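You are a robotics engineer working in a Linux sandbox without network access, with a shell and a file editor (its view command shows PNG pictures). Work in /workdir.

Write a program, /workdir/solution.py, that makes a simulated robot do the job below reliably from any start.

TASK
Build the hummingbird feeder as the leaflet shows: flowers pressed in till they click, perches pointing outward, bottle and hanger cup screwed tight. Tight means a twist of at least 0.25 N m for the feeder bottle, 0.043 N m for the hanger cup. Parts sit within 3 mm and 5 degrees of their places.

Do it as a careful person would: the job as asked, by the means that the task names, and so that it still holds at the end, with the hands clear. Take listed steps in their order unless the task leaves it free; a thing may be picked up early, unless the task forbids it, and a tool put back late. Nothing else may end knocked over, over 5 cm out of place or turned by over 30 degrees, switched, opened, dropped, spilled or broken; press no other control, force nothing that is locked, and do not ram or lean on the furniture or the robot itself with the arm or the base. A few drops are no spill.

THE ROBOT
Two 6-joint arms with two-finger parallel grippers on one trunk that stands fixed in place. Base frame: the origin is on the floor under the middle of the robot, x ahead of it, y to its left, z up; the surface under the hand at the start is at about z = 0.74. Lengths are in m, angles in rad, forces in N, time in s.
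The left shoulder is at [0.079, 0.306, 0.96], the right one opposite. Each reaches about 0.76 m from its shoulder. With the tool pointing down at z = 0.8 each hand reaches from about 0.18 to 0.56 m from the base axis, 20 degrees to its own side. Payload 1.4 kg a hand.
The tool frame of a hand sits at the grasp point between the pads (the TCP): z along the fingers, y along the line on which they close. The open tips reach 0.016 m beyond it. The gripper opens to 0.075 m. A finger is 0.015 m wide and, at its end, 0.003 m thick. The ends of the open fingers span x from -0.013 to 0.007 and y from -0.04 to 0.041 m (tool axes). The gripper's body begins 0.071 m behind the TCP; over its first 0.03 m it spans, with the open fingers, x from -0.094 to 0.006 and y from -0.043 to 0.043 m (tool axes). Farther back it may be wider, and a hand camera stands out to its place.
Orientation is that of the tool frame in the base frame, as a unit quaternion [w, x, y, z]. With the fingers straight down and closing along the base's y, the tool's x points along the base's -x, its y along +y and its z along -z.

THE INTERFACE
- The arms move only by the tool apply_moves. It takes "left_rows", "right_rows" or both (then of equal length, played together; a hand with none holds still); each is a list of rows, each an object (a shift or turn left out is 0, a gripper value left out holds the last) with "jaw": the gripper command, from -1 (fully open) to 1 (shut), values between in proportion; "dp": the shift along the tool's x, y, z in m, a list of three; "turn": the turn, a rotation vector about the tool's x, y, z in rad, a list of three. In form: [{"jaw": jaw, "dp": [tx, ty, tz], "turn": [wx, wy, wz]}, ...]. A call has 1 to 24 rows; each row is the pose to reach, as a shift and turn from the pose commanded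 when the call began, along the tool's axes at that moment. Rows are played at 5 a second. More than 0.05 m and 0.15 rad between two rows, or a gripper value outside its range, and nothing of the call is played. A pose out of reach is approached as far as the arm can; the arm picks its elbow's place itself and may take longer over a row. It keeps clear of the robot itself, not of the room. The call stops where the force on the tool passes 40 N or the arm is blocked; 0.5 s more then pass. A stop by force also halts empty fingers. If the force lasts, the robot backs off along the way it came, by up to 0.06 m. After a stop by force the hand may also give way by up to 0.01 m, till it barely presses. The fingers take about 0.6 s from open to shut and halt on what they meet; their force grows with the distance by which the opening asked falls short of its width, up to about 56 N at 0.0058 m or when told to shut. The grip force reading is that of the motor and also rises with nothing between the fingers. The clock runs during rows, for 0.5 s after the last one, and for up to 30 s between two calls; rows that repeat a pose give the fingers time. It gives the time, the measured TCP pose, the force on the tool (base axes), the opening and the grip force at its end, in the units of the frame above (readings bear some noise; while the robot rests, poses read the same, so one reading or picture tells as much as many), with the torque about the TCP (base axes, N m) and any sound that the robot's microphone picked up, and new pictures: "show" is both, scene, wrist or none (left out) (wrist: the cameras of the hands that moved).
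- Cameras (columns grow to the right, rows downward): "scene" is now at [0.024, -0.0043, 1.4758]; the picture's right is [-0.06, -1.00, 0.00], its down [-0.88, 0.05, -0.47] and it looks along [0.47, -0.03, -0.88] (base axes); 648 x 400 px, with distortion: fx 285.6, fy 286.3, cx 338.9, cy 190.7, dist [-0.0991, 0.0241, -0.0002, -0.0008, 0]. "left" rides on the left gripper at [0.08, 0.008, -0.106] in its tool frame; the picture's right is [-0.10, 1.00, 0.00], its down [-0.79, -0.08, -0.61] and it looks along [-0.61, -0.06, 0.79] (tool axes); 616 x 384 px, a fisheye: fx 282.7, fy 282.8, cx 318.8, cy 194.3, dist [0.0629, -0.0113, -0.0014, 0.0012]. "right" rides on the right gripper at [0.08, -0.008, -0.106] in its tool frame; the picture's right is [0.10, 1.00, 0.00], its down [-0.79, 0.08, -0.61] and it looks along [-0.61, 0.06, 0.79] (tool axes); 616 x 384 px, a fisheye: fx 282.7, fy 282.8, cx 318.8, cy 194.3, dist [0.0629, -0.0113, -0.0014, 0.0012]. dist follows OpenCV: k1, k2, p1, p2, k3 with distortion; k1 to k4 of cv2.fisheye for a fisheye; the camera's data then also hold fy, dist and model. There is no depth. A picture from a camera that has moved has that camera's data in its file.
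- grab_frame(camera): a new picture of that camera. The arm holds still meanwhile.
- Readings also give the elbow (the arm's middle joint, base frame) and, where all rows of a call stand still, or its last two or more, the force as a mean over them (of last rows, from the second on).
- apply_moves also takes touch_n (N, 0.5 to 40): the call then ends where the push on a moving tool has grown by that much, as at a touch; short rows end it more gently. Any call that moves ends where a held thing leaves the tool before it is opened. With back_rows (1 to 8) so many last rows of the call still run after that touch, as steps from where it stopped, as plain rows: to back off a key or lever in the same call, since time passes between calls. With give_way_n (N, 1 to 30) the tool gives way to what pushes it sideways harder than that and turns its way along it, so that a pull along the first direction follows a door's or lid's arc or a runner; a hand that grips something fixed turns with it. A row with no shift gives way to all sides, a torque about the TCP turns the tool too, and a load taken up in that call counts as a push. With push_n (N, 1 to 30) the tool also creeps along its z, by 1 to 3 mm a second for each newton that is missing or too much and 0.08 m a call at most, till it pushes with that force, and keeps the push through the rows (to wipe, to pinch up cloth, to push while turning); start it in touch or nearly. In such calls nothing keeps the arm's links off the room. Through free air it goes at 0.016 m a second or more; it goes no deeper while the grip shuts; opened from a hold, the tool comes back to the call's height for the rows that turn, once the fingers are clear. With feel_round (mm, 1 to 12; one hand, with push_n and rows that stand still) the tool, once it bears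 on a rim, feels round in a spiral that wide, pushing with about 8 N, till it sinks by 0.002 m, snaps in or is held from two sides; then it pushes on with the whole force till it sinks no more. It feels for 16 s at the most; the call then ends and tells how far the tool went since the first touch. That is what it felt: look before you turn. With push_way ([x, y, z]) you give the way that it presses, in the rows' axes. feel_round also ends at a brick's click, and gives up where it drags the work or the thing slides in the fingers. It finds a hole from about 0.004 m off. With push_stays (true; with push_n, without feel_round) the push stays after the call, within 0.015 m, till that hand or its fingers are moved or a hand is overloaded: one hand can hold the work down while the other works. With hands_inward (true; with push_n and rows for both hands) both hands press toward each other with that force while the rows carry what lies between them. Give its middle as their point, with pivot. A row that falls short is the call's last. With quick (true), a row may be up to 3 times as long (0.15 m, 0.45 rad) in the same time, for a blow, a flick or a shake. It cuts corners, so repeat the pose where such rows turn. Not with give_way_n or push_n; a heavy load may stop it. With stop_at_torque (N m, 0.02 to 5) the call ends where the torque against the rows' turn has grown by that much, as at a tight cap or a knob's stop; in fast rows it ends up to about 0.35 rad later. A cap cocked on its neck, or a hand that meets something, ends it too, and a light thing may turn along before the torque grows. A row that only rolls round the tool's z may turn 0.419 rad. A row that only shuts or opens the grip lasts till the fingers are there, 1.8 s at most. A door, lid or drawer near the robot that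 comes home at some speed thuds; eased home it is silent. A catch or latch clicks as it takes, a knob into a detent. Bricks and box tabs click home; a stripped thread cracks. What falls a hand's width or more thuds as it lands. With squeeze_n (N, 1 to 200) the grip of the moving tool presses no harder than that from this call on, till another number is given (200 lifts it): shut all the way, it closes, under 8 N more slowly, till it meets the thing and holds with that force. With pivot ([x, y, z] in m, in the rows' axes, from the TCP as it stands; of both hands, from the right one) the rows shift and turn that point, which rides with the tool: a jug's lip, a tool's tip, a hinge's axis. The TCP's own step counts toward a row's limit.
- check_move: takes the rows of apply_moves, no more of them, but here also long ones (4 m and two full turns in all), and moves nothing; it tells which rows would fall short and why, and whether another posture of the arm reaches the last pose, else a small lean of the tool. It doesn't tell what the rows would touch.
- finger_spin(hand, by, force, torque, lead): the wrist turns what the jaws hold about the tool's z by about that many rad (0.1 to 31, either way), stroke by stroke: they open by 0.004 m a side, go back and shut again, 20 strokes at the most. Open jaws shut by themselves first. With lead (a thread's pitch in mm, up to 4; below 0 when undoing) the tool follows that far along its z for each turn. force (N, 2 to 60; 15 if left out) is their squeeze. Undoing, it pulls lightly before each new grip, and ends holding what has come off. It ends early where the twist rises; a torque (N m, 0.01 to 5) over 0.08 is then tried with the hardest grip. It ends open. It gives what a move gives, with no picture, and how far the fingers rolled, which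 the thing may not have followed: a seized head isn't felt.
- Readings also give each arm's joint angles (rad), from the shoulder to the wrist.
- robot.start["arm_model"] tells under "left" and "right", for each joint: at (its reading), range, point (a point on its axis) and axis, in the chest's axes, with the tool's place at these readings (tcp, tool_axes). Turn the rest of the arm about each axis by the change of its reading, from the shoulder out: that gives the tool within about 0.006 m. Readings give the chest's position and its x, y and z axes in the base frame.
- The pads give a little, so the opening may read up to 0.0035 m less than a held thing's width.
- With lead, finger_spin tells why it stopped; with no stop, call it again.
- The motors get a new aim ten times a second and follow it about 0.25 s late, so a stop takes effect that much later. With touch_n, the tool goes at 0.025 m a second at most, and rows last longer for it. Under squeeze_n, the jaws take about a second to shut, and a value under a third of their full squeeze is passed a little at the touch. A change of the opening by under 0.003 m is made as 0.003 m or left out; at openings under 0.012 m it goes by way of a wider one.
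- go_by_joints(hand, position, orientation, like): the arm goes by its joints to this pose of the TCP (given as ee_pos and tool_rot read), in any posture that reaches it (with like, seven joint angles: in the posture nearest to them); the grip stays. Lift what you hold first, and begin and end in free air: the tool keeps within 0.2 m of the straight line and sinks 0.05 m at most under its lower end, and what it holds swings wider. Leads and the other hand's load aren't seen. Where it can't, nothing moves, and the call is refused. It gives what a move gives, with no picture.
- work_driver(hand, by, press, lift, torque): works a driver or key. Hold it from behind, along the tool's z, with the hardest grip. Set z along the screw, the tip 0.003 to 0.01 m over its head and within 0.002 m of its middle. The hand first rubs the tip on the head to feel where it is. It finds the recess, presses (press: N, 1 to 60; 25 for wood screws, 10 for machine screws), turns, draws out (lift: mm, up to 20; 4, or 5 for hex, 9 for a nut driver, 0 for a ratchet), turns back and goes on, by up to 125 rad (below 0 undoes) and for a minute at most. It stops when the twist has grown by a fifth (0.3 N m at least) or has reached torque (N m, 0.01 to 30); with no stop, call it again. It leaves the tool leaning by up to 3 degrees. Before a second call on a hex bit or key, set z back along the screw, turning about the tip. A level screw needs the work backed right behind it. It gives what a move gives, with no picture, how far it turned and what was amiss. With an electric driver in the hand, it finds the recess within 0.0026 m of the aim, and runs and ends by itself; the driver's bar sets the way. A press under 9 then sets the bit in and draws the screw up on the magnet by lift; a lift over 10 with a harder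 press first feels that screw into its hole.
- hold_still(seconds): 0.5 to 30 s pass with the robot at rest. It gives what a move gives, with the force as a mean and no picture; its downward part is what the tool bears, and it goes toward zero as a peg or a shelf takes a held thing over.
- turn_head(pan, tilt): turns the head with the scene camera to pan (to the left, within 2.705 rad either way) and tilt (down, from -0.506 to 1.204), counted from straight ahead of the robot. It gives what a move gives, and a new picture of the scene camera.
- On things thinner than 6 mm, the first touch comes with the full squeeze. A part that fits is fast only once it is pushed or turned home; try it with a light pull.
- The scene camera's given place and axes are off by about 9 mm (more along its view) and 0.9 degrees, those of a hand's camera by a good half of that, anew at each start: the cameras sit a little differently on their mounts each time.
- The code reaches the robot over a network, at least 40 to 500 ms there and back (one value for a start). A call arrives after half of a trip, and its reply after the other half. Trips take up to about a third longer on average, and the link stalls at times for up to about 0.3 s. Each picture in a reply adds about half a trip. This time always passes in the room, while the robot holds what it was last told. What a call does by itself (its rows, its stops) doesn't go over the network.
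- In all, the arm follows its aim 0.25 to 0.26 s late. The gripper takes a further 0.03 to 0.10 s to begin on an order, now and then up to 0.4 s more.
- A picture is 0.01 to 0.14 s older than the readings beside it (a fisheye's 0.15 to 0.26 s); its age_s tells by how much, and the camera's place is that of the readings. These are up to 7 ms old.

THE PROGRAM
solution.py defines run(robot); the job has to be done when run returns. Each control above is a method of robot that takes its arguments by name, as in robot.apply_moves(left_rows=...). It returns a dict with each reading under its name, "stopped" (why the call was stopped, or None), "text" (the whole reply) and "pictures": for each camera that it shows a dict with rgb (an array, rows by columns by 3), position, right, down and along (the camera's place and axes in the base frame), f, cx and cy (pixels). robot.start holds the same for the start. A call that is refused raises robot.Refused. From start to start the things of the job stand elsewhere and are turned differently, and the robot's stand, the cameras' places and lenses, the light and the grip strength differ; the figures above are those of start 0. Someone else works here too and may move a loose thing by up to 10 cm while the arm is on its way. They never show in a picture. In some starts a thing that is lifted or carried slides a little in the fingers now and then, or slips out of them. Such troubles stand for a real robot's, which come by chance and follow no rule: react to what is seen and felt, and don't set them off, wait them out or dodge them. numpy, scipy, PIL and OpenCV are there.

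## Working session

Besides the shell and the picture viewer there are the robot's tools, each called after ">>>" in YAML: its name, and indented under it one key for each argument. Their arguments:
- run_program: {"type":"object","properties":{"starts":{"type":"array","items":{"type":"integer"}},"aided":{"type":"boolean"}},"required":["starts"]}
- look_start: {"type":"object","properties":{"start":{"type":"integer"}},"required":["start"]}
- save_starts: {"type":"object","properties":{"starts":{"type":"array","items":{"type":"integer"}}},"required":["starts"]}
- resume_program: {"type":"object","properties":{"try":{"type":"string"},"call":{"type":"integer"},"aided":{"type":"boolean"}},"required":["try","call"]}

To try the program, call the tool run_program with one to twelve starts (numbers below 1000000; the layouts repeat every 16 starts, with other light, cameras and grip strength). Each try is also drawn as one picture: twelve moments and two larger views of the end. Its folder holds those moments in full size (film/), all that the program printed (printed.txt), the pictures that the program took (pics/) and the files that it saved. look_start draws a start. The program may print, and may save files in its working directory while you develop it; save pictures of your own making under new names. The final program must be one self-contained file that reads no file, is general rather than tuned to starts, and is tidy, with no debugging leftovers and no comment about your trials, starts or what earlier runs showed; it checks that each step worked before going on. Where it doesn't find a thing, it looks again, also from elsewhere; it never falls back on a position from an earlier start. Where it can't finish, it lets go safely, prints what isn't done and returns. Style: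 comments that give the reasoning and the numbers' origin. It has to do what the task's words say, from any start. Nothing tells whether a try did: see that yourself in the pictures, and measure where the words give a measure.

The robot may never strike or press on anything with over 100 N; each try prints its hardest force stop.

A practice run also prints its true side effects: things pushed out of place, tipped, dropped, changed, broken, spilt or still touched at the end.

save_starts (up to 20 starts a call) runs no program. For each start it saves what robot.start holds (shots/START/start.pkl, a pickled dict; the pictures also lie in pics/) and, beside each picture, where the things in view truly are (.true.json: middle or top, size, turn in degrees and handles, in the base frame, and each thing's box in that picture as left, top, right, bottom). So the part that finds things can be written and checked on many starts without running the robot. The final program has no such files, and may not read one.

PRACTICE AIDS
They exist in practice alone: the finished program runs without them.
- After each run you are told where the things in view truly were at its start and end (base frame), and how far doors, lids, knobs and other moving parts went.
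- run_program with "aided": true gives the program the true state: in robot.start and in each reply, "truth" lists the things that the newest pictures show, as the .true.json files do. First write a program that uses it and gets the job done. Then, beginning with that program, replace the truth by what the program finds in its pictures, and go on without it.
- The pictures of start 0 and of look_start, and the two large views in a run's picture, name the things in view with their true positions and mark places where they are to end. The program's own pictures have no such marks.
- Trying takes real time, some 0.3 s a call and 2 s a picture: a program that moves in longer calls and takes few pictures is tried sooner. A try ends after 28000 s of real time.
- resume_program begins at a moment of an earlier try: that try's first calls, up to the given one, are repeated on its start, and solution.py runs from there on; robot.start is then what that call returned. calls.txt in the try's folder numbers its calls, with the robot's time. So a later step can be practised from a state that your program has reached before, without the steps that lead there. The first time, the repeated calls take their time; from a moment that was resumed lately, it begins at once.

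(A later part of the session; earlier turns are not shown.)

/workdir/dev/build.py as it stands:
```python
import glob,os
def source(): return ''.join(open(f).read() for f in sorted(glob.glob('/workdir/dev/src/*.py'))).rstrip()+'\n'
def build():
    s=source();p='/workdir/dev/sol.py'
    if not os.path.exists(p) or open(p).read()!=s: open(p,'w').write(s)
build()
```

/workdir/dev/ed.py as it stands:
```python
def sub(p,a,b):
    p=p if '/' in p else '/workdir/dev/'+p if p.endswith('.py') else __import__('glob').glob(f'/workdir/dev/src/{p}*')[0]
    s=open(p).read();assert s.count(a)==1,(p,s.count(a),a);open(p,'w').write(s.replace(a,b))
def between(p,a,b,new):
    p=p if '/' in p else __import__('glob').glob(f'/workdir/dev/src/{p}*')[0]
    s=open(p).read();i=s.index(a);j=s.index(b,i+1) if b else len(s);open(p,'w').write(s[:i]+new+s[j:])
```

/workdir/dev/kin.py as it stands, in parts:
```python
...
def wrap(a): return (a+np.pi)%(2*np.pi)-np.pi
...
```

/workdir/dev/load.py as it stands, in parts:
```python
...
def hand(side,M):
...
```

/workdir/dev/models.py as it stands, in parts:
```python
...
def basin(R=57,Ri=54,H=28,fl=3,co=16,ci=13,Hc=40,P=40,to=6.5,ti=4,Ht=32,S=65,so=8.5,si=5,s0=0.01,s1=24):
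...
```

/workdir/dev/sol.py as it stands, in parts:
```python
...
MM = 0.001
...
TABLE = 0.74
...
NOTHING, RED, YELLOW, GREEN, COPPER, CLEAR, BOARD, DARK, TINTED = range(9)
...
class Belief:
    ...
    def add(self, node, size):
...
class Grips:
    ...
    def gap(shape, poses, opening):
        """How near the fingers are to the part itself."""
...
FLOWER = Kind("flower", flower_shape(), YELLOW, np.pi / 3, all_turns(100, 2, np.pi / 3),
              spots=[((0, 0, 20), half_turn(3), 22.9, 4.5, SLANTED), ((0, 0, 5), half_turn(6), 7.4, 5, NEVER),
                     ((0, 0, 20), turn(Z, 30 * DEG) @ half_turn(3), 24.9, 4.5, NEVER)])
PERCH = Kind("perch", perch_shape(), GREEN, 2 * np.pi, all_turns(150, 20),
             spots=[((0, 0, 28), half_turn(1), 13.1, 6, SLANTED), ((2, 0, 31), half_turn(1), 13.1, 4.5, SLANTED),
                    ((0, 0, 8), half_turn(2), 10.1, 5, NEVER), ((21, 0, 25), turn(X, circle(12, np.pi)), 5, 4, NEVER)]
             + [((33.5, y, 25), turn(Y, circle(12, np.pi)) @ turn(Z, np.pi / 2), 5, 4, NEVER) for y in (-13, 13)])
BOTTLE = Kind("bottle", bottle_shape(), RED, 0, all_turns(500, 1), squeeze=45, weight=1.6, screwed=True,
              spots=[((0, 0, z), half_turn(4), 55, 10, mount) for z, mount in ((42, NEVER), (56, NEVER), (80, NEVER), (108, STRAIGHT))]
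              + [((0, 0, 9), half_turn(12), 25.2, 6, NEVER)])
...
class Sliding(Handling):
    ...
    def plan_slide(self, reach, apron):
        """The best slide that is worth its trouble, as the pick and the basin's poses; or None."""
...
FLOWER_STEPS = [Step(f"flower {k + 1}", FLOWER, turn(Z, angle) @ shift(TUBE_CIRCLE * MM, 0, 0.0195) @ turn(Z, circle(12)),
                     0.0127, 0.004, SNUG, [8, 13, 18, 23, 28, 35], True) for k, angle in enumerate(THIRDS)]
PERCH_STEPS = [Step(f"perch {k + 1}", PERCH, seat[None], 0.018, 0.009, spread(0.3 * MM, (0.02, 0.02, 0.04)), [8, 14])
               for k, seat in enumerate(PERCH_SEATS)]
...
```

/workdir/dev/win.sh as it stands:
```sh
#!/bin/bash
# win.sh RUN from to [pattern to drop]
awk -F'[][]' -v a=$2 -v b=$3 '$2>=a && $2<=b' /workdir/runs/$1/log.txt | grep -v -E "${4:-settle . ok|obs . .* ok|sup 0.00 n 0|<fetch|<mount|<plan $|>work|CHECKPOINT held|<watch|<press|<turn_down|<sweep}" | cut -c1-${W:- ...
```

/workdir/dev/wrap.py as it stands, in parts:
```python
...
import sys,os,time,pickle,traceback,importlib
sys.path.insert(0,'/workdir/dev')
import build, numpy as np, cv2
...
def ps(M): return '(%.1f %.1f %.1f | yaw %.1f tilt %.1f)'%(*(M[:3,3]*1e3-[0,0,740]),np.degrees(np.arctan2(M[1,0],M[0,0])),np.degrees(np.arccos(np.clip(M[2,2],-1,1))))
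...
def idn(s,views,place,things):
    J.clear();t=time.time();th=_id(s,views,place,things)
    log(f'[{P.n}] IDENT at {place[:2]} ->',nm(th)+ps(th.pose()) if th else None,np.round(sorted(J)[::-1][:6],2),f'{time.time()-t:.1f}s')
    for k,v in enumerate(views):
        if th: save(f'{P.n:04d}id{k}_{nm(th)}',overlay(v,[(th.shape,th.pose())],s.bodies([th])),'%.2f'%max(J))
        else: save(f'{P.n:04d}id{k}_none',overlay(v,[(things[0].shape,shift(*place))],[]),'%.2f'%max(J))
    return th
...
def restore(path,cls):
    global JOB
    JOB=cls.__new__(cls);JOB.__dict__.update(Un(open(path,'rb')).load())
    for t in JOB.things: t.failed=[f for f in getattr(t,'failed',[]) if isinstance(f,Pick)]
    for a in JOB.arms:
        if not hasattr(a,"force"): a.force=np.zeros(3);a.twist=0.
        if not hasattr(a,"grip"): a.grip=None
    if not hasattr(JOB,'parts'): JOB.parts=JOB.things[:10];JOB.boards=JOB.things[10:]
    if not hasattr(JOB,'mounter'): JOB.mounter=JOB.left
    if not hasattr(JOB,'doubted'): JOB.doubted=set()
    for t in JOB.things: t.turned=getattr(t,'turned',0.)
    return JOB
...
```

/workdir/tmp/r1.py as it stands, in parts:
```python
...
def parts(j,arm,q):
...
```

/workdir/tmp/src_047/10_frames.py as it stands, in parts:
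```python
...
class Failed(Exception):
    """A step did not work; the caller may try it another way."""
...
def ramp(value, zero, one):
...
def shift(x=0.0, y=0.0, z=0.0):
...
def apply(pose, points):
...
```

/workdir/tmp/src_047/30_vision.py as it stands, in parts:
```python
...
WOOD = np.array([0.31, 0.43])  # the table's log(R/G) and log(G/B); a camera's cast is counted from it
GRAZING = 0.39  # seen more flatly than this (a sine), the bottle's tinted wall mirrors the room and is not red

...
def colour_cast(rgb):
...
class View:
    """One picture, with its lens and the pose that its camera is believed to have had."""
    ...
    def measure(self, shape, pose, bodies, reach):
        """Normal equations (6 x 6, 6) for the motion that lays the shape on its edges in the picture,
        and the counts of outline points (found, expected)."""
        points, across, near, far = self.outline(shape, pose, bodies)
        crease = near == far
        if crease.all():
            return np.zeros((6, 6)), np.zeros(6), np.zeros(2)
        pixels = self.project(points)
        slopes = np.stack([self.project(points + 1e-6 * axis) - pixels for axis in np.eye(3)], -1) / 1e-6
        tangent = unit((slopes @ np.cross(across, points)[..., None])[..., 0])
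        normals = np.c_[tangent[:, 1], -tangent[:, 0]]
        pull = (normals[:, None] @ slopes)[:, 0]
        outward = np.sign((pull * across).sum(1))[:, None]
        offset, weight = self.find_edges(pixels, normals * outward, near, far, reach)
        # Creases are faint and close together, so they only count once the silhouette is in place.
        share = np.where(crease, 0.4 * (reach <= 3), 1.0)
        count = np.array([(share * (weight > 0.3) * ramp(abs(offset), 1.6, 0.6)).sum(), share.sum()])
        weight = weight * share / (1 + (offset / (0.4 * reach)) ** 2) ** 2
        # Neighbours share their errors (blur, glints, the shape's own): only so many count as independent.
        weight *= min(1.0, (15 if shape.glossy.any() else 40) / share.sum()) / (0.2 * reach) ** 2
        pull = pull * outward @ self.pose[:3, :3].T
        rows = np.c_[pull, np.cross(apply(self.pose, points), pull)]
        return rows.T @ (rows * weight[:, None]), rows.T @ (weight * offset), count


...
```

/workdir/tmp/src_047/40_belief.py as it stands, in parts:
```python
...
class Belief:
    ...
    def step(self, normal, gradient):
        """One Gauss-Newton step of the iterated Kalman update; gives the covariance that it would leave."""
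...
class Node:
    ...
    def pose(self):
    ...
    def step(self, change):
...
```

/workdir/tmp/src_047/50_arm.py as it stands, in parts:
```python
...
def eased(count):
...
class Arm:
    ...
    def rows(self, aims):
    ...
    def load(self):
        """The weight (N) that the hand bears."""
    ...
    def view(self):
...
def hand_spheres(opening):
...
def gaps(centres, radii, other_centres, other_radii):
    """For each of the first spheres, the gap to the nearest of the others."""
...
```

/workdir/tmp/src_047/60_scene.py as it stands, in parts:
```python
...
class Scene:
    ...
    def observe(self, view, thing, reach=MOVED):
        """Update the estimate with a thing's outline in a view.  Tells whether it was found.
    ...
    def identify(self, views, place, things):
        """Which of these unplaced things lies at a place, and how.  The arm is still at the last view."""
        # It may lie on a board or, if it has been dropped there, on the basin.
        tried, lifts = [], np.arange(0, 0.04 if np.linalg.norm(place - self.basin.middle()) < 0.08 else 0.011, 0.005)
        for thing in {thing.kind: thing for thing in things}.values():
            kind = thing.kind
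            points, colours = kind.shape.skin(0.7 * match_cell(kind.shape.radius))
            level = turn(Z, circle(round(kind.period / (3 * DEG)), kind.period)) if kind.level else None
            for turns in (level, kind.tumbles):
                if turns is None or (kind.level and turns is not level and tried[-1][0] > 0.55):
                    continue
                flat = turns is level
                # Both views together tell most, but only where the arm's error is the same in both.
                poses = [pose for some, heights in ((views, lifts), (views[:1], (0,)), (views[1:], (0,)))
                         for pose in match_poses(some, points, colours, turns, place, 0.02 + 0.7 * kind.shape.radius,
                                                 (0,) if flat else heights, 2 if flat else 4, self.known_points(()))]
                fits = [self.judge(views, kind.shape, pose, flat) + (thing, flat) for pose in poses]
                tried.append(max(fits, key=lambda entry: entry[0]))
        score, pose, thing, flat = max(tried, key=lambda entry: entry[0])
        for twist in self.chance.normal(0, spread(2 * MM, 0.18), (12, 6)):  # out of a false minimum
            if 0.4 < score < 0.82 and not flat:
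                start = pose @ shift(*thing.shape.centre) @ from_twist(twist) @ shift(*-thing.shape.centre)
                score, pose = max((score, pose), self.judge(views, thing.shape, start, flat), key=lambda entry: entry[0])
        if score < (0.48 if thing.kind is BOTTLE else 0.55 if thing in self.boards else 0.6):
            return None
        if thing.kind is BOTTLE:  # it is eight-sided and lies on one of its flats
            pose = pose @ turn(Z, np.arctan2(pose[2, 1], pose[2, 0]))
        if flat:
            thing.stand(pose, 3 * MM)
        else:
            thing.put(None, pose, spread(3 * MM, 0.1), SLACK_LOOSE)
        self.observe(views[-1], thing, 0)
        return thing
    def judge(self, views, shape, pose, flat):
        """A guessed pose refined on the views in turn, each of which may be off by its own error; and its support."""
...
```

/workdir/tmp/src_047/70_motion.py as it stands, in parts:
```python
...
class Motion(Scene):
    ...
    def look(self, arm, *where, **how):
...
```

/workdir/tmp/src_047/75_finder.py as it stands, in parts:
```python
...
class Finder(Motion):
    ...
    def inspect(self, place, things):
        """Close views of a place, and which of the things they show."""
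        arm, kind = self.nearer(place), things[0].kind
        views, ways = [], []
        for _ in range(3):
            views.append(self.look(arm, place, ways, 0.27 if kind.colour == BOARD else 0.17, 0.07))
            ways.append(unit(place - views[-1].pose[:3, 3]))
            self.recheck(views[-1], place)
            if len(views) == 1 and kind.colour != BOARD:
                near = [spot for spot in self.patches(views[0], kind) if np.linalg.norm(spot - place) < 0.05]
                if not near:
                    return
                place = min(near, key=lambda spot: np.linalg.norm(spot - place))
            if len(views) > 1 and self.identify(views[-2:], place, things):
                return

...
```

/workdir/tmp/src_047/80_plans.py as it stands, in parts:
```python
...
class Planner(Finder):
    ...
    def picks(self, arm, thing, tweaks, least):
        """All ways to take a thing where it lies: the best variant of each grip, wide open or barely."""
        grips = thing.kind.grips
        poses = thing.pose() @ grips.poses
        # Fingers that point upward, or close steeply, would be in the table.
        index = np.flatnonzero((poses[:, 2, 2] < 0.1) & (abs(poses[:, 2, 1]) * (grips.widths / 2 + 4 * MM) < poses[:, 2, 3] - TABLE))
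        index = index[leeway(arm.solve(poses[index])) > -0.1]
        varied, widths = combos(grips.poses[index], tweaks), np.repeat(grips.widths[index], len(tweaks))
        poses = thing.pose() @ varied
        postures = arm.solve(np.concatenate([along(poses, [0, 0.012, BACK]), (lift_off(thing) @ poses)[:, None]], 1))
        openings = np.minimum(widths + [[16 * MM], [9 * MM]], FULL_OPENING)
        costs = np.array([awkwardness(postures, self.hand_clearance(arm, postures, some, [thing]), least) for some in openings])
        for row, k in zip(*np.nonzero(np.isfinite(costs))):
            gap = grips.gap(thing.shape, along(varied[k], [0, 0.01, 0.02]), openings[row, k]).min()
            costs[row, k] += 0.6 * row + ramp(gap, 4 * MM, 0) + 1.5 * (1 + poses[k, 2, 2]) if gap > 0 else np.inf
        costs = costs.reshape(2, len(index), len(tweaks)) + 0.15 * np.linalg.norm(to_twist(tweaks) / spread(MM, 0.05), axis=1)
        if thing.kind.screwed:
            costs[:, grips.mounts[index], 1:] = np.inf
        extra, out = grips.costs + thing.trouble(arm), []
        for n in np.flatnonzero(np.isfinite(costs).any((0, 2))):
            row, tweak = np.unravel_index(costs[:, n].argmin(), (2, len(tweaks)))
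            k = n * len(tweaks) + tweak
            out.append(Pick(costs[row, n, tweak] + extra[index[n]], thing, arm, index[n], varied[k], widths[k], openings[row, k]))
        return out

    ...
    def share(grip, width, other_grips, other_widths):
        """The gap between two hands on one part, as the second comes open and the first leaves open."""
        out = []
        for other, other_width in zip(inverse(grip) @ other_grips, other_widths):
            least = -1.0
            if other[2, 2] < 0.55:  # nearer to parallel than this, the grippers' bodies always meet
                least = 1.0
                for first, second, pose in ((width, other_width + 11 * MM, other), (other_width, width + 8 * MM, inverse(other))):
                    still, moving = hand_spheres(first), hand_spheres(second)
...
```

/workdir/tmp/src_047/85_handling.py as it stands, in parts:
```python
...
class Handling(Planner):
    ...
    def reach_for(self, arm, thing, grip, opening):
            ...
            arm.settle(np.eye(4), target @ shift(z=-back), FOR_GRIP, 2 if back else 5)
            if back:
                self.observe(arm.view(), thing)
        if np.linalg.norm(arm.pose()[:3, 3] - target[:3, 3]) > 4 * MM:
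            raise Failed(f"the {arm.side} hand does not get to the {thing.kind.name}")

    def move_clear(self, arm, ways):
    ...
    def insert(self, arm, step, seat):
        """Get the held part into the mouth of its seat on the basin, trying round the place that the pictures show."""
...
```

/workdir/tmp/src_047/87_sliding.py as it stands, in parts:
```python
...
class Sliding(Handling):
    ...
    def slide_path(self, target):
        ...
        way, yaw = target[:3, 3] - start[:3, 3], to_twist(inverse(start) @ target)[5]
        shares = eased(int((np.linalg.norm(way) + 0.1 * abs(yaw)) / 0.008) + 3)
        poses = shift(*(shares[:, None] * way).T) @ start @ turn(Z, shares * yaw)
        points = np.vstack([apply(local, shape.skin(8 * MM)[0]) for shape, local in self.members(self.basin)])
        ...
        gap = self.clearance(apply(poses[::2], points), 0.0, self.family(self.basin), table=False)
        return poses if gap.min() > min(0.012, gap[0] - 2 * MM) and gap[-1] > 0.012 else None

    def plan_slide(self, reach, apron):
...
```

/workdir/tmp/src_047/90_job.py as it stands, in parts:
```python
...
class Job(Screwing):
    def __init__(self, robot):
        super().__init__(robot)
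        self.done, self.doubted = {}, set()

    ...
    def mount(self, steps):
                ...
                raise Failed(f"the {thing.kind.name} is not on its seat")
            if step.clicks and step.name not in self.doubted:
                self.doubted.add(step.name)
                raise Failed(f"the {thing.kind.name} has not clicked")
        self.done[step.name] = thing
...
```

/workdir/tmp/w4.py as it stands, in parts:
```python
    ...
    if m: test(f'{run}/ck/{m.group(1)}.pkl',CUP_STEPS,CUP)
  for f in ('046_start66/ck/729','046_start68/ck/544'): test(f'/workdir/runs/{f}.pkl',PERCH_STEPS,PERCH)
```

View /workdir/tmp/a.png

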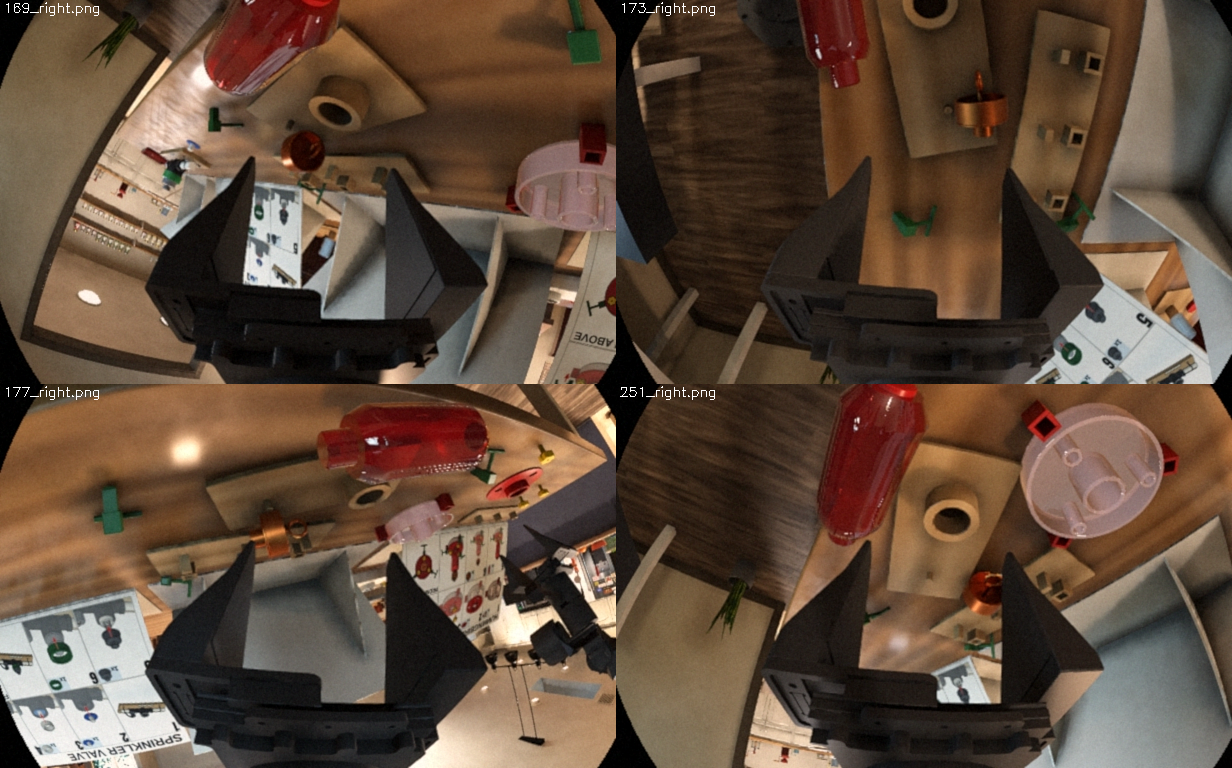

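```bash
cd /workdir/dev; cat ../tmp/b1.py | head -20; cat > ../tmp/e48.py <<'E'
import sys; sys.path.insert(0,'/workdir/dev')
from ed import *
# common-mode outline offset
sub('30','''        rows = np.c_[pull, np.cross(apply(self.pose, points), pull)]
        return rows.T @ (rows * weight[:, None]), rows.T @ (weight * offset), count
''','''        rows = np.c_[pull, np.cross(apply(self.pose, points), pull), ~crease]
        normal, gradient = rows.T @ (rows * weight[:, None]), rows.T @ (weight * offset)
        # Glare can make a whole silhouette look wider or narrower, which must not pass for depth.
        swell = normal[:6, 6] / (normal[6, 6] + GLARE ** -2)
        return normal[:6, :6] - np.outer(swell, normal[6, :6]), gradient[:6] - swell * gradient[6], count
''')
sub('30','''GRAZING = 0.39''','''GLARE = 0.3  # px
GRAZING = 0.39''')
# boards
sub('60','''                fits = [self.judge(views, kind.shape, pose, flat) + (thing, flat) for pose in poses]
''','''                if thing in self.boards:  # its colour, so like the table's, may not tell its heading
                    poses += list(shift(*place[:2], TABLE) @ level[::4])
                fits = [self.judge(views, kind.shape, pose, flat) + (thing, flat) for pose in poses]
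''')
sub('75','''            views.append(self.look(arm, place, ways, 0.27 if kind.colour == BOARD else 0.17, 0.07))
''','''            # Parts may lie all over a board, so no clear line of sight to its middle is asked for.
            distance, without = (0.27, self.things) if kind.colour == BOARD else (0.17, ())
            views.append(self.look(arm, place, ways, distance, 0.07, without))
''')
sub('87','''        return poses if gap.min() > min(0.012, gap[0] - 2 * MM) and gap[-1] > 0.012 else None
''','''        needed = np.minimum(0.012, gap[0] - 2 * MM + 0.3 * length * shares[::2])  # from a tight spot it has to gain room
        return poses if (gap > needed).all() and gap[-1] > 0.012 else None
''')
sub('87','''        shares = eased(int((np.linalg.norm(way) + 0.1 * abs(yaw)) / 0.008) + 3)
''','''        length = np.linalg.norm(way) + 0.1 * abs(yaw)
        shares = eased(int(length / 0.008) + 3)
''')
sub('85','''            if back:
                self.observe(arm.view(), thing)
        if np.linalg.norm(arm.pose()[:3, 3] - target[:3, 3]) > 4 * MM:
            raise Failed(f"the {arm.side} hand does not get to the {thing.kind.name}")
''','''            if np.linalg.norm((arm.pose() @ shift(z=back) - target)[:3, 3]) > 4 * MM:
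                raise Failed(f"the {arm.side} hand does not get to the {thing.kind.name}")
            if back:
                self.observe(arm.view(), thing)
''')
sub('80','''                least = 1.0
                for first''','''                shut, other_shut = hand_spheres(width), hand_spheres(other_width)
                least = gaps(apply(other, other_shut[:, :3]), other_shut[:, 3], shut[:, :3], shut[:, 3]).min()
                for first''')
sub('80','''"""The gap between two hands on one part, as the second comes open and the first leaves open."""''','''"""The gap between two hands on one part: both shut, as the second comes open, and as the first leaves open."""''')
sub('80','''        costs = costs.reshape(2, len(index)''','''        # Where the hand already is, it has had the best look.
        costs += 1.5 * ramp(abs(np.nan_to_num(postures[:, 2]) - arm.q).max(-1), 0.15, 0.5)
        costs = costs.reshape(2, len(index)''')
sub('90','''self.done, self.doubted = {}, set()''','''self.done, self.silent = {}, []  # the part in each finished step; the steps that have ended without their click''')
sub('90','''            if step.clicks and step.name not in self.doubted:
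                self.doubted.add(step.name)
''','''            if step.clicks and self.silent.count(step.name) < 2:  # if it stays silent, it has clicked unheard
                self.silent.append(step.name)
''')
sub('wrap.py',"if not hasattr(JOB,'doubted'): JOB.doubted=set()","if not hasattr(JOB,'silent'): JOB.silent=[]")
E
python3 ../tmp/e48.py; cat > /workdir/dev/off.py <<'E'
"""offline views"""
from t7 import *
import json
def pics(run):
    calls=[int(l.split()[0]) for l in open(run+'/calls.txt') if 'grab_frame' in l or 'turn_head' in l]
    fs=sorted((f for f in glob.glob(f'{run}/pics/*.png') if '/000_' not in f),key=lambda f:int(f.split('/')[-1].split('_')[0]))
    return dict(zip(calls[-len(fs):],fs))
def plays(run):
    out=[];f=open(run+'/fr.pkl','rb')
    try:
        while 1: out.append(pickle.load(f))
    except EOFError: return out
def pic(f):
    d=json.load(open(f[:-4]+'.json'));d['rgb']=cv2.imread(f)[:,:,::-1];return d
def goto(job,run,call):
    for arm in job.arms:
        p=[x for x in plays(run) if x['side']==arm.side and x['n']<=call]
        if p: arm.joints.read=p[-1]['q'];arm.hand.value=arm.hand.prior=np.eye(4)
def view_at(job,run,call):
    f=pics(run)[call];goto(job,run,call);P_=pic(f)
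    if 'scene' in f: return View(P_,job.head,colour_cast(P_['rgb']))
    arm=job.left if 'left' in f else job.right
    return View(P_,arm.camera,arm.cast)
E
cd /workdir/tmp/m; cat > ../y3.py <<'E'
import sys; sys.path.insert(0,'/workdir/dev')
from off import *
import wrap
def test(run,ck,calls,place):
    run='/workdir/runs/'+run
    for pair in (calls[:2],calls[1:]):
        job=restore(f'{run}/ck/{ck}.pkl',Job);job.right.width=job.left.width=.075
        for a in job.arms: a.held=None
        vs=[view_at(job,run,c) for c in pair];b=job.boards[2];b.known=False
        t=time.time();r=job.identify(vs,np.r_[place,.748],[b]);print(run[-2:],pair,r and ps(r.pose()),np.round(sorted(wrap.J)[::-1][:6],2),'%.1fs'%(time.time()-t))
test('047_start76',179,[140,143,147],[.477,-.233])
E
OMP_NUM_THREADS=1 python3 ../y3.py; grep IDENT /workdir/runs/047_start90/log.txt | head -16 | cut -c1-140; ls /workdir/runs/047_start90/ck | sort -n | head -5;  grep -n "grab_frame" /workdir/runs/047_start90/calls.txt | sed -n 30,48p | cut -c1-50
```

```text
import sys; sys.path.insert(0,'/workdir/dev')
from t7 import *
import json,glob
from PIL import Image
def pic(p):
    d=json.load(open(p[:-4]+'.json'));d['rgb']=np.array(Image.open(p).convert('RGB'));return d
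def first(run,k=0):
    cks=sorted(glob.glob(run+'/ck/*.pkl'),key=lambda p:int(os.path.basename(p)[:-4]));return restore(cks[k],Job)
if __name__=='__main__':
  ims=[]
  for s in (66,72,74,64):
    run=f'/workdir/runs/046_start{s}';job=first(run,1)
    p=sorted(glob.glob(run+'/pics/*_scene.png'))[3];P_=pic(p);v=View(P_,job.head,colour_cast(P_['rgb']))
    xs,ys=np.arange(job.edge-.05,job.edge+.4,2*MM),np.arange(-.6,.45,2*MM)
    im=v.from_above(xs,ys,TABLE+.008);lk=likeness(BOARD,im,v.cast)
    ims.append(np.hstack([np.clip(im[::-1,::-1,::-1]*1.2,0,255),np.repeat(np.clip(128+80*lk,0,255)[::-1,::-1,None],3,2)])[:225])
  cv2.imwrite('/workdir/tmp/a.png',np.vstack(ims).astype(np.uint8))
76 [140, 143] (481.3 -233.1 -0.0 | yaw -74.9 tilt 0.0) [0.71 0.7  0.59 0.35 0.29 0.28] 5.7s
76 [143, 147] (484.1 -232.6 0.0 | yaw -74.2 tilt 0.1) [0.78 0.77 0.65 0.65 0.51 0.27] 5.1s
[59] IDENT at [0.299 0.184] -> cover(293.5 179.1 -0.0 | yaw 1.0 tilt 0.1) [0.83 0.83 0.83 0.83 0.83 0.82] 10.0s
[66] IDENT at [ 0.347 -0.272] -> bottle(276.8 -306.7 37.0 | yaw 178.9 tilt 89.2) [0.55 0.54 0.44 0.42 0.35 0.32] 10.7s
[73] IDENT at [ 0.332 -0.389] -> cup(299.4 -351.2 31.4 | yaw 43.7 tilt 89.6) [0.74 0.74 0.73 0.73 0.73 0.72] 10.3s
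[80] IDENT at [0.506 0.046] -> flower8(493.5 41.0 0.0 | yaw 24.7 tilt 0.1) [0.92 0.92 0.92 0.91 0.91 0.91] 1.9s
[86] IDENT at [0.41  0.256] -> flower6(404.2 266.0 -1.1 | yaw 176.0 tilt 1.3) [0.89 0.87 0.87 0.87 0.86 0.86] 1.7s
[94] IDENT at [ 0.32  -0.071] -> flower4(321.3 -84.3 -0.8 | yaw 146.9 tilt 2.4) [0.84 0.83 0.82 0.82 0.81 0.8 ] 2.2s
[101] IDENT at [ 0.371 -0.509] -> perch9(354.1 -492.3 3.5 | yaw -33.7 tilt 36.1) [0.89 0.89 0.88 0.88 0.51 0.4 ] 13.0s
[108] IDENT at [ 0.281 -0.221] -> perch7(283.7 -218.6 1.2 | yaw -115.0 tilt 35.6) [0.82 0.8  0.8  0.8  0.8  0.79] 18.6s
[115] IDENT at [ 0.545 -0.32 ] -> perch5(547.9 -330.6 6.0 | yaw 111.3 tilt 78.0) [0.86 0.86 0.85 0.85 0.85 0.85] 11.7s
[121] IDENT at [0.492 0.187] -> flowerB(497.2 194.4 -0.6 | yaw 90.8 tilt 0.1) [0.71 0.71 0.7  0.36 0.35 0.34] 8.9s
[128] IDENT at [ 0.489 -0.326] -> perchB(495.8 -330.7 -0.1 | yaw -89.3 tilt 0.1) [0.59 0.59 0.59 0.47 0.46 0.46] 2.7s
[134] IDENT at [ 0.354 -0.302] -> None [0.5  0.5  0.5  0.42 0.42 0.42] 4.2s
[137] IDENT at [ 0.354 -0.302] -> None [0.51 0.51 0.51 0.42 0.42 0.42] 2.2s
[178] IDENT at [ 0.354 -0.302] -> None [0.49 0.49 0.49 0.4  0.4  0.4 ] 1.5s
[181] IDENT at [ 0.354 -0.302] -> None [0.49 0.49 0.49 0.42 0.42 0.42] 1.4s
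[320] IDENT at [ 0.354 -0.302] -> None [0.49 0.49 0.49 0.42 0.42 0.19] 2.8s
48.pkl
150.pkl
168.pkl
211.pkl
229.pkl
115:115 230.8 s grab_frame
118:118 238.8 s grab_frame
121:121 243.9 s grab_frame
124:124 250.2 s grab_frame
128:128 258.3 s grab_frame
131:131 264.0 s grab_frame
134:134 266.1 s grab_frame
137:137 270.2 s grab_frame
143:143 284.5 s grab_frame
145:145 286.4 s grab_frame
150:150 294.0 s grab_frame
154:154 300.7 s grab_frame
156:156 303.1 s grab_frame
162:162 311.1 s grab_frame
168:168 319.6 s grab_frame
172:172 328.4 s grab_frame
175:175 333.8 s grab_frame
178:178 335.8 s grab_frame
181:181 339.4 s grab_frame
```

```bash
cd /workdir/dev; cat > ../tmp/e49.py <<'E'
import sys; sys.path.insert(0,'/workdir/dev')
from ed import *
sub('75','self.identify(views[-2:], place, things)','self.identify(views, place, things)')
sub('60','''        # It may lie on a board or, if it has been dropped there, on the basin.
''','''        retry, views = len(views) > 2, views[-2:]
        # It may lie on a board or, if it has been dropped there, on the basin.
''')
sub('60','''        if score < (0.48 if thing.kind is BOTTLE else 0.55 if thing in self.boards else 0.6):
''','''        # Reflections break up the bottle's outline; a board's is faint, and may be half hidden under parts.
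        if score < (0.48 if thing.kind is BOTTLE else 0.6 if thing in self.parts else 0.45 if retry else 0.55):
''')
sub('60','''how.  The arm is still at the last view."""''','''how, by the last two views.  The arm has not moved since."""''')
sub('wrap.py',"for k,v in enumerate(views):","for k,v in enumerate(views[-2:]):")
E
python3 ../tmp/e49.py; W=190 sh win.sh 047_start84 440 640 'obs . (basin|cover|bottle|cup|flower)|settle . ok|watch|CHECK|<fetch|<plan $|sup 0.00 0.00 0.00|press' | head -70
```

```text
[445] obs R perch5 ok sup 0.84 n 118 rel [-0.1 -0.1 -0.1 mm -0.0 0.1 -0.0 deg] own 0.1 0.0s
[445] in_place perch 3 aside 0.2 height -0.7 angle 0.1
[445] <mount None
[445] >grasp right perch9 (502.8 -412.4 2.9 | yaw 21.6 tilt 35.7) k18 w13 at [-6.223  0.    34.223] z [ 0.707  0.    -0.707] open 29 tilt 9 c 0.0
[450] obs R perch9 ok sup 0.84 n 98 rel [-0.6 0.0 0.0 mm 0.1 0.2 0.1 deg] own 0.1 0.0s
[452] obs R perch9 ok sup 0.72 0.63 n 100 rel [-0.5 -0.3 -0.1 mm 0.1 0.0 0.0 deg] own 0.1 0.1s
[457] obs R perch9 ok sup 0.63 0.70 n 97 rel [2.8 -0.1 -0.8 mm 0.4 -2.3 -0.3 deg] own 2.9 0.1s
[457] <take width 13.4 grip off [-0.1 0.1 1.1 mm -0.0 -2.4 0.5 deg]
[457] FAILED no hand can mount the perch as it is held
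[457] >lay_down right perch9
[492] obs R perch9 ok sup 0.81 n 99 rel [0.1 -0.0 -0.1 mm -0.0 -0.3 -0.2 deg] own 0.1 0.0s
[492] IDENT at [ 0.434 -0.002] -> perch9(419.2 2.2 0.1 | yaw -33.5 tilt 34.9) [0.82 0.82 0.82 0.81 0.81 0.81] 3.1s
[492] <plan_slide (443.6 151.7 0.5 | yaw -18.6 tilt 0.1) unease 4.8 edge 0.349 none
[492] >grasp right perch9 (419.2 2.2 0.1 | yaw -33.5 tilt 34.9) k17 w13 at [-7.621  0.    32.4  ] z [ 0.866  0.    -0.5  ] open 29 tilt 25 c 0.1
[497] obs R perch9 ok sup 0.84 n 115 rel [-0.7 0.6 0.8 mm -0.2 0.2 0.1 deg] own 0.6 0.0s
[500] obs R perch9 ok sup 0.82 n 123 rel [-0.1 0.2 0.5 mm -0.0 0.2 -0.0 deg] own 0.3 0.1s
[506] obs R perch9 ok sup 0.80 n 139 rel [-0.6 -0.6 0.7 mm -0.0 0.8 -0.5 deg] own 1.0 0.0s
[506] <take width 13.4 grip off [0.4 -0.0 -0.6 mm -0.2 -0.8 0.2 deg]
[506] >hand_over right k64 w13 at [ 7.15  0.   39.92] z [-0.5    0.    -0.866] at (407.7 -95.7 155.4 | yaw 116.8 tilt 115.6)
[510] apply_moves: heard: thud | stopped in row 14 (right hand): the held thing left the tool; the commanded pose is now the measured one
[510] >take_aim right lag [-26. -17.  47. -73. -24. 111.] F [ 0.4 -0.1  0.7]
[511] FAILED the right arm stopped: stopped in row 14 (right hand): the held thing left the tool; the commanded pose is now the measured one
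[541] obs R perch9 ok sup 0.78 n 112 rel [0.2 0.3 -0.0 mm 0.3 -0.1 -1.3 deg] own 0.3 0.0s
[541] IDENT at [ 0.53  -0.086] -> perch9(518.6 -98.2 7.1 | yaw -29.1 tilt 89.0) [0.8  0.79 0.79 0.79 0.79 0.79] 6.0s
[541] <plan_slide (443.7 151.6 0.6 | yaw -18.6 tilt 0.1) unease 4.8 edge 0.349 none
[541] >grasp right perch9 (518.6 -98.2 7.1 | yaw -29.1 tilt 89.0) k386 w5 at [ 33.5 -23.8  25. ] z [ 0.  1. -0.] open 21 tilt 21 c 0.9
[545] obs R perch9 ok sup 0.78 n 119 rel [-0.5 -0.3 0.4 mm -0.3 0.1 0.9 deg] own 0.6 0.0s
[548] settle r NO 2 [-1.0 -1.9 0.8 mm 0.2 -0.2 -0.0 deg] -> [0.2 -2.8 1.3 mm 0.3 0.1 -0.0 deg]
[549] obs R perch9 ok sup 0.74 0.72 n 132 rel [0.0 -0.5 -0.1 mm -0.2 0.1 0.1 deg] own 0.4 0.2s
[555] obs R perch9 ok sup 0.78 n 137 rel [0.3 0.0 0.0 mm 1.2 -0.1 0.6 deg] own 0.3 0.2s
[555] <take width 4.1 grip off [-1.2 -0.7 0.1 mm -0.5 1.2 -0.2 deg]
[555] >hand_over right k58 w13 at [-0.666  0.    40.949] z [ 0.259  0.    -0.966] at (404.1 5.7 96.4 | yaw 163.1 tilt 106.4)
[559] obs R perch9 ok sup 0.56 0.48 0.54 0.53 0.49 0.40 0.55 0.50 0.53 0.44 0.53 0.33 0.53 0.48 n 136 rel [0.0 0.0 -0.0 mm 0.1 -0.0 0.0 deg] own 0.0 1.7s
[564] obs L perch9 ok sup 0.76 0.78 n 97 rel [-2.4 -2.7 -0.9 mm -0.7 0.3 0.3 deg] own 0.1 0.1s
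[567] obs L perch9 ok sup 0.84 n 103 rel [0.0 -0.1 -0.4 mm 0.2 -0.2 0.2 deg] own 0.0 0.0s
[568] >take_aim left lag [ -8.  16.   8. -33. -14. -13.] F [0.1 0.4 1.1]
[577] obs L perch9 ok sup 0.70 0.69 n 92 rel [0.8 -0.7 -0.8 mm -0.3 -0.6 -0.5 deg] own 1.3 0.0s
[577] <hand_over width 13.3 grip off [0.7 0.3 1.1 mm 1.1 -0.8 0.4 deg]
[577] >insert left seat [65.   0.   3.4] basin (443.7 151.6 0.7 | yaw -18.6 tilt 0.1)
[583] obs L perch9 ok sup 0.65 0.68 n 95 rel [-0.1 0.0 -0.0 mm 0.1 0.4 0.1 deg] own 0.1 0.1s
[585] obs L perch9 ok sup 0.64 0.63 n 84 rel [-0.1 -0.0 0.1 mm -0.0 0.2 0.0 deg] own 0.1 0.1s
[589] <plunge aim [65.   0.   3.4] at [-1.1 -0.7  5.3] mouth 18.0 F [-0.3  0.2  0.6]
[590] obs L perch9 ok sup 0.60 0.58 0.49 0.35 0.63 0.59 0.13 0.57 0.49 0.55 0.57 0.59 0.59 0.57 n 55 rel [-0.0 0.0 -0.0 mm 0.1 0.1 0.0 deg] own 0.0 0.9s
[597] obs L perch9 ok sup 0.75 0.79 n 65 rel [-0.1 -0.0 0.1 mm -0.0 0.3 -0.0 deg] own 0.1 0.2s
[597] in_place perch 1 aside 0.1 height 0.6 angle 0.5
[597] <mount None
[597] >grasp right perch7 (626.4 -194.0 1.4 | yaw -91.4 tilt 23.3) k127 w5 at [23.795 -2.7   35.077] z [-0.259  0.25  -0.933] open 21 tilt 46 c 2.5
[605] obs R perch7 ok sup 0.67 0.65 n 89 rel [0.5 0.3 -0.3 mm 0.1 0.1 0.0 deg] own 0.1 0.1s
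[609] obs R perch7 ok sup 0.55 0.55 0.41 0.24 0.24 n 85 rel [-0.1 0.1 0.6 mm 0.0 0.1 0.1 deg] own 0.0 0.1s
[614] obs R perch7 ok sup 0.81 n 80 rel [-2.3 1.2 1.6 mm 2.5 2.1 -0.4 deg] own 3.0 0.0s
[614] <take width 4.3 grip off [-1.6 0.6 0.2 mm 2.7 -2.1 0.1 deg]
[614] FAILED no hand can mount the perch as it is held
[614] >lay_down right perch7
```

```bash
cd /workdir/dev; D='settle . ok|<watch|CHECK|<fetch|<plan $|press|<turn_down|<sweep'; echo 84; W=170 sh win.sh 047_start84 850 885 "$D" | head -14; echo 79; W=170 sh win.sh 047_start79 500 590 "$D|obs . (basin|cover|perch|cup|flower)" | head -24; W=170 sh win.sh 047_start79 825 870 "settle . ok|<watch|CHECK|<fetch|<plan $" | head -24; echo 85;  W=170 sh win.sh 047_start85 635 660 "$D" | head -14; 
```

```text
84
[851] obs L basin ok sup 0.33 0.36 0.70 n 806 rel [-1.5 0.7 0.9 mm -0.0 -0.2 -23.3 deg] own 2.1 1.4s
[851] obs L bottle ok sup 0.72 n 130 rel [0.0 -0.0 -0.0 mm 0.0 0.0 0.0 deg] own 0.0 0.0s
[851] <mount None
[851] >work_through 
[856] obs S basin ok sup 0.70 n 372 rel [0.6 -0.8 0.0 mm -0.1 0.1 0.2 deg] own 1.0 0.2s
[856] <plan_slide (442.8 150.6 0.8 | yaw -45.5 tilt 0.1) unease 2.3 edge 0.349 none
[856] >grasp left cup (556.8 -134.6 7.2 | yaw -135.7 tilt 42.7) k156 w45 at [-6.223 -6.223 24.   ] z [0.707 0.707 0.   ] open 61 tilt 53 c 0.6
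[861] obs L cup NO sup 0.04 0.11 0.16 0.23 0.25 n 150 rel [0.0 0.0 0.0 mm 0.0 0.0 0.0 deg] own 0.0 0.2s
[865] obs L cup NO sup 0.01 0.01 0.13 0.04 0.56 n 192 rel [0.0 0.0 0.0 mm 0.0 0.0 0.0 deg] own 0.0 0.4s
[869] obs L cup NO sup 0.04 0.09 0.36 0.45 0.26 n 212 rel [0.0 0.0 0.0 mm 0.0 0.0 0.0 deg] own 0.0 0.3s
[869] FAILED the left camera does not find the hanger cup
[872] obs L basin NO sup 0.30 0.29 0.06 0.06 0.02 n 240 rel [0.0 0.0 0.0 mm 0.0 0.0 0.0 deg] own 0.0 1.5s
[872] obs L cup NO sup 0.05 0.04 0.06 0.04 0.03 0.03 0.04 0.03 0.02 0.02 0.03 0.03 0.02 0.05 n 171 rel [0.0 0.0 0.0 mm 0.0 0.0 0.0 deg] own 0.0 0.8s
[875] obs L basin NO sup 0.34 0.33 0.07 0.08 0.34 n 396 rel [0.0 0.0 0.0 mm 0.0 0.0 0.0 deg] own 0.0 1.8s
79
[504] obs R bottle NO sup 0.20 0.34 0.39 0.15 0.32 0.34 0.12 0.10 0.34 0.28 0.46 0.28 0.27 0.13 n 183 rel [0.0 0.0 0.0 mm 0.0 0.0 0.0 deg] own 0.0 0.6s
[504] <take width 54.8 grip off [0.7 0.3 1.0 mm 0.1 0.1 0.1 deg]
[504] >hand_over right k605 w55 at [  0.   -0.  112.8] z [-0.  0. -1.] at (410.4 -106.4 88.0 | yaw 104.4 tilt 140.3)
[507] obs R bottle ok sup 0.22 0.31 0.30 0.16 0.36 0.39 0.37 0.10 0.34 0.39 0.44 0.25 0.37 0.09 n 174 rel [0.6 0.3 -0.2 mm 0.4 -0.2 -0.0 deg] own 0.7 1.8s
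[512] obs L bottle NO sup 0.09 0.11 0.05 0.19 0.30 0.06 0.11 0.11 0.20 0.10 0.09 0.13 0.16 0.04 n 136 rel [0.0 0.0 0.0 mm 0.0 0.0 0.0 deg] own 0.0 1.2s
[515] obs L bottle NO sup 0.14 0.26 0.12 0.15 0.17 0.27 0.14 0.23 0.25 0.18 0.23 0.22 0.13 0.08 n 113 rel [0.0 0.0 0.0 mm 0.0 0.0 0.0 deg] own 0.0 0.6s
[519] obs L bottle NO sup 0.25 0.28 0.19 0.23 0.27 0.25 0.18 0.19 0.27 0.36 0.30 0.26 0.14 0.18 n 124 rel [0.0 0.0 0.0 mm 0.0 0.0 0.0 deg] own 0.0 1.3s
[519] FAILED the left camera does not find the bottle
[519] >lay_down right bottle
[537] obs L bottle NO sup 0.03 0.04 0.03 0.01 0.01 0.04 0.00 0.04 0.04 0.01 0.04 0.03 0.04 0.04 n 148 rel [0.0 0.0 0.0 mm 0.0 0.0 0.0 deg] own 0.0 0.8s
[541] obs L bottle NO sup 0.04 0.07 0.10 0.07 0.06 0.05 0.10 0.07 0.07 0.07 0.09 0.08 0.04 0.07 n 158 rel [0.0 0.0 0.0 mm 0.0 0.0 0.0 deg] own 0.0 1.1s
[551] obs L bottle ok sup 0.62 n 189 rel [0.3 0.6 0.1 mm 0.1 -0.0 0.0 deg] own 0.6 0.0s
[551] IDENT at [0.458 0.223] -> bottle(392.6 288.4 27.1 | yaw 133.5 tilt 89.1) [0.6  0.58 0.58 0.56 0.51 0.51] 3.0s
[551] <plan_slide (375.1 51.6 0.4 | yaw -35.2 tilt 0.0) unease 0.0 edge 0.289 none
[551] >grasp right bottle (392.6 288.4 27.1 | yaw 133.5 tilt 89.1) k688 w25 at [4.4   7.621 9.   ] z [-0.5   -0.866 -0.   ] open 41 tilt 60 c 5.1
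[560] obs R bottle ok sup 0.23 0.69 n 136 rel [0.0 -2.1 2.2 mm -1.8 1.9 0.1 deg] own 2.1 0.1s
[562] obs R bottle ok sup 0.62 0.64 n 137 rel [0.1 -0.4 0.4 mm -0.2 0.1 0.0 deg] own 0.3 0.2s
[567] obs R bottle ok sup 0.58 0.62 n 169 rel [0.4 -0.3 0.6 mm -0.2 0.3 0.0 deg] own 0.8 0.2s
[567] <take width 25.2 grip off [1.2 1.1 0.4 mm 0.1 0.6 0.1 deg]
[567] >hand_over right k604 w55 at [  0.   -0.  112.8] z [-0.  0. -1.] at (410.5 -106.5 88.2 | yaw 104.4 tilt 140.3)
[573] obs R bottle ok sup 0.53 0.50 n 155 rel [0.2 -0.1 0.1 mm -0.0 -0.0 0.0 deg] own 0.2 0.4s
[578] obs L bottle NO sup 0.08 0.11 0.15 0.12 0.13 0.12 0.02 0.01 0.15 0.12 0.04 0.09 0.07 0.15 n 136 rel [0.0 0.0 0.0 mm 0.0 0.0 0.0 deg] own 0.0 1.8s
[582] obs L bottle ok sup 0.05 0.17 0.06 0.09 0.62 0.32 0.09 0.07 0.69 0.44 0.04 0.07 0.67 0.62 n 123 rel [1.2 -7.2 -5.6 mm 2.4 -0.9 -0.2 deg] own 0.4 1.0s
[585] FAILED the bottle is not where it was
[825] obs L basin ok sup 0.73 n 571 rel [0.2 0.1 -0.0 mm 0.1 0.1 -0.0 deg] own 0.2 0.3s
[825] obs L cup ok sup 0.67 0.68 n 209 rel [-0.0 0.1 0.1 mm 0.1 0.1 0.0 deg] own 0.1 0.2s
[825] obs R basin ok sup 0.72 n 597 rel [-0.7 -0.7 -0.8 mm 0.0 -0.2 -0.1 deg] own 0.4 0.3s
[825] obs R cup NO sup 0.37 0.39 n 114 rel [0.0 0.0 0.0 mm 0.0 0.0 0.0 deg] own 0.0 0.1s
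[831] obs L basin ok sup 0.73 n 568 rel [0.2 0.1 0.2 mm 0.1 0.0 -0.0 deg] own 0.3 0.3s
[831] obs L cup ok sup 0.69 0.68 n 209 rel [-0.0 0.0 0.0 mm 0.0 0.0 0.0 deg] own 0.1 0.2s
[831] obs R basin ok sup 0.77 n 582 rel [-1.2 0.5 -0.7 mm 0.0 -0.1 0.6 deg] own 0.2 0.3s
[831] obs R cup NO sup 0.45 0.43 n 90 rel [0.0 0.0 0.0 mm 0.0 0.0 0.0 deg] own 0.0 0.0s
[834] obs L basin ok sup 0.73 n 591 rel [-0.1 -0.8 -0.7 mm -0.0 0.1 0.0 deg] own 0.3 0.6s
[834] obs L cup ok sup 0.70 0.71 n 209 rel [-0.0 0.0 0.0 mm 0.0 0.0 0.1 deg] own 0.0 0.2s
[834] obs R basin ok sup 0.77 n 578 rel [0.1 0.0 -0.1 mm -0.0 -0.0 0.0 deg] own 0.0 0.3s
[834] obs R cup NO sup 0.42 0.44 n 86 rel [0.0 0.0 0.0 mm 0.0 0.0 0.0 deg] own 0.0 0.1s
[838] apply_moves: left hand out of reach, approached as far as the arm can: row 3 (row 3: the arm would meet the other arm; short by 0.004 m and 0.0 rad)
[838] >take_aim left lag [  4.  16.  19. -19.  -9.   7.] F [0.1 0.  0.6]
[839] FAILED the left arm stopped: out of reach
[840] >lay_down left cup
[854] obs L basin NO sup 0.30 0.32 0.33 0.04 0.03 n 387 rel [0.0 0.0 0.0 mm 0.0 0.0 0.0 deg] own 0.0 1.7s
[854] obs L cup NO sup 0.00 0.00 0.00 0.00 0.01 0.00 0.00 0.00 0.00 0.00 0.00 0.00 0.00 0.00 n 209 rel [0.0 0.0 0.0 mm 0.0 0.0 0.0 deg] own 0.0 0.8s
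[857] obs L basin ok sup 0.60 0.60 n 543 rel [-1.1 2.4 0.9 mm 0.3 0.2 -0.0 deg] own 0.5 0.9s
[857] obs L cup NO sup 0.12 0.14 0.13 0.14 0.16 0.08 0.15 0.14 0.16 0.11 0.17 0.12 0.13 0.15 n 160 rel [0.0 0.0 0.0 mm 0.0 0.0 0.0 deg] own 0.0 1.1s
[861] obs S basin ok sup 0.72 n 401 rel [-0.8 0.1 0.2 mm 0.0 0.0 -0.0 deg] own 0.7 0.2s
[865] obs L basin ok sup 0.76 n 614 rel [-2.5 0.5 -2.4 mm -0.1 0.3 -0.0 deg] own 0.4 0.4s
[869] obs L basin ok sup 0.62 n 353 rel [-1.0 0.0 -1.3 mm -0.1 0.4 -0.2 deg] own 0.1 0.4s
[869] obs L cup ok sup 0.73 n 205 rel [0.1 -0.4 0.0 mm -0.5 0.1 -2.0 deg] own 0.3 0.0s
85
[636] <plunge aim [65.   0.   3.4] at [-0.4 -0.4  6. ] mouth 18.0 F [-0.1  0.1  0.5]
[637] obs R basin ok sup 0.84 n 543 rel [-1.2 -0.1 0.0 mm 0.0 0.0 -0.2 deg] own 0.4 0.4s
[637] obs R perch7 ok sup 0.72 0.74 n 46 rel [0.1 0.0 -0.1 mm -0.0 0.1 0.0 deg] own 0.1 0.1s
[644] obs R basin ok sup 0.84 n 586 rel [0.2 0.7 0.9 mm -0.0 -0.1 -0.1 deg] own 0.3 0.3s
[644] obs R perch7 ok sup 0.85 n 66 rel [-0.1 0.0 0.1 mm 0.1 0.2 0.0 deg] own 0.1 0.0s
[644] in_place perch 1 aside 0.1 height 0.4 angle 1.0
[644] <mount None
[644] >work_through 
[648] obs S basin ok sup 0.78 n 395 rel [-0.5 -1.2 0.5 mm 0.1 0.1 -0.0 deg] own 1.4 0.2s
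[648] <plan_slide (385.1 -101.7 0.7 | yaw 33.9 tilt 0.3) unease 0.7 edge 0.177 none
[648] >grasp left bottle (329.0 -150.8 27.9 | yaw 41.7 tilt 89.6) k506 w55 at [  4.157   0.    105.6  ] z [-0.866  0.     0.5  ] open 71 tilt 30 c 0.8
[654] obs L bottle ok sup 0.12 0.44 0.60 0.20 0.09 n 145 rel [2.7 -14.5 7.5 mm -6.1 -1.9 0.2 deg] own 16.5 0.3s
[654] FAILED the left arm cannot reach that far
```

```bash
cd /workdir/dev; python3 -c "import build" ; python3 undef.py sol.py; cd /workdir/tmp/m; cat > ../y4.py <<'E'
import sys; sys.path.insert(0,'/workdir/tmp')
from w4 import *
for f,st,k in (('047_start76/ck/613',PERCH_STEPS,PERCH),('047_start84/ck/445',PERCH_STEPS,PERCH),('047_start81/ck/305',FLOWER_STEPS,FLOWER)):
    try: test(f'/workdir/runs/{f}.pkl',st,k)
    except Exception as e: print(f,repr(e))
job=restore('/workdir/runs/047_start76/ck/179.pkl',Job);print(job.plan_slide(.41,True) is not None)
E
OMP_NUM_THREADS=1 python3 ../y4.py; cat /workdir/solution.py
```

```text
undefined {} {}
unused []
{'basin': 67, 'cover': 234, 'flower': 408, 'perch': 805, 'bottle': 792, 'hanger cup': 720}
047_start76/ck/613.pkl goals [(np.int64(10), np.float64(0.5)), (np.int64(0), np.float64(inf))] picks 14 {np.int64(5): np.int64(4), np.int64(13): np.int64(10)} 1s 0s right (448.1 -408.7 3.3 | yaw -8.3 tilt 36.6) k18 w13 at [-6.223  0.    34.223] z [ 0.707  0.    -0.707] c 1.5 direct inf [(inf, None), (inf, None)]
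047_start84/ck/445.pkl goals [(np.int64(13), np.float64(0.2)), (np.int64(0), np.float64(inf))] picks 10 {np.int64(5): np.int64(2), np.int64(13): np.int64(8)} 1s 0s right (502.8 -412.4 2.9 | yaw 21.6 tilt 35.7) k18 w13 at [-6.223  0.    34.223] z [ 0.707  0.    -0.707] c 1.5 direct inf [(inf, None), (inf, None)]
047_start81/ck/305.pkl goals [(np.int64(36), np.float64(0.0)), (np.int64(36), np.float64(0.8))] picks 1 {np.int64(25): np.int64(1)} 1s 3s left (461.2 331.4 -1.8 | yaw -100.3 tilt 58.9) k392 w25 at [-7.725  4.46  25.15 ] z [ 0.75  -0.433 -0.5  ] c 2.5 direct inf [(inf, None), (np.float64(7.8), 7)]
True
import sys; sys.path.insert(0,'/workdir/dev')
from wrap import *
def run(robot): full(robot)
```

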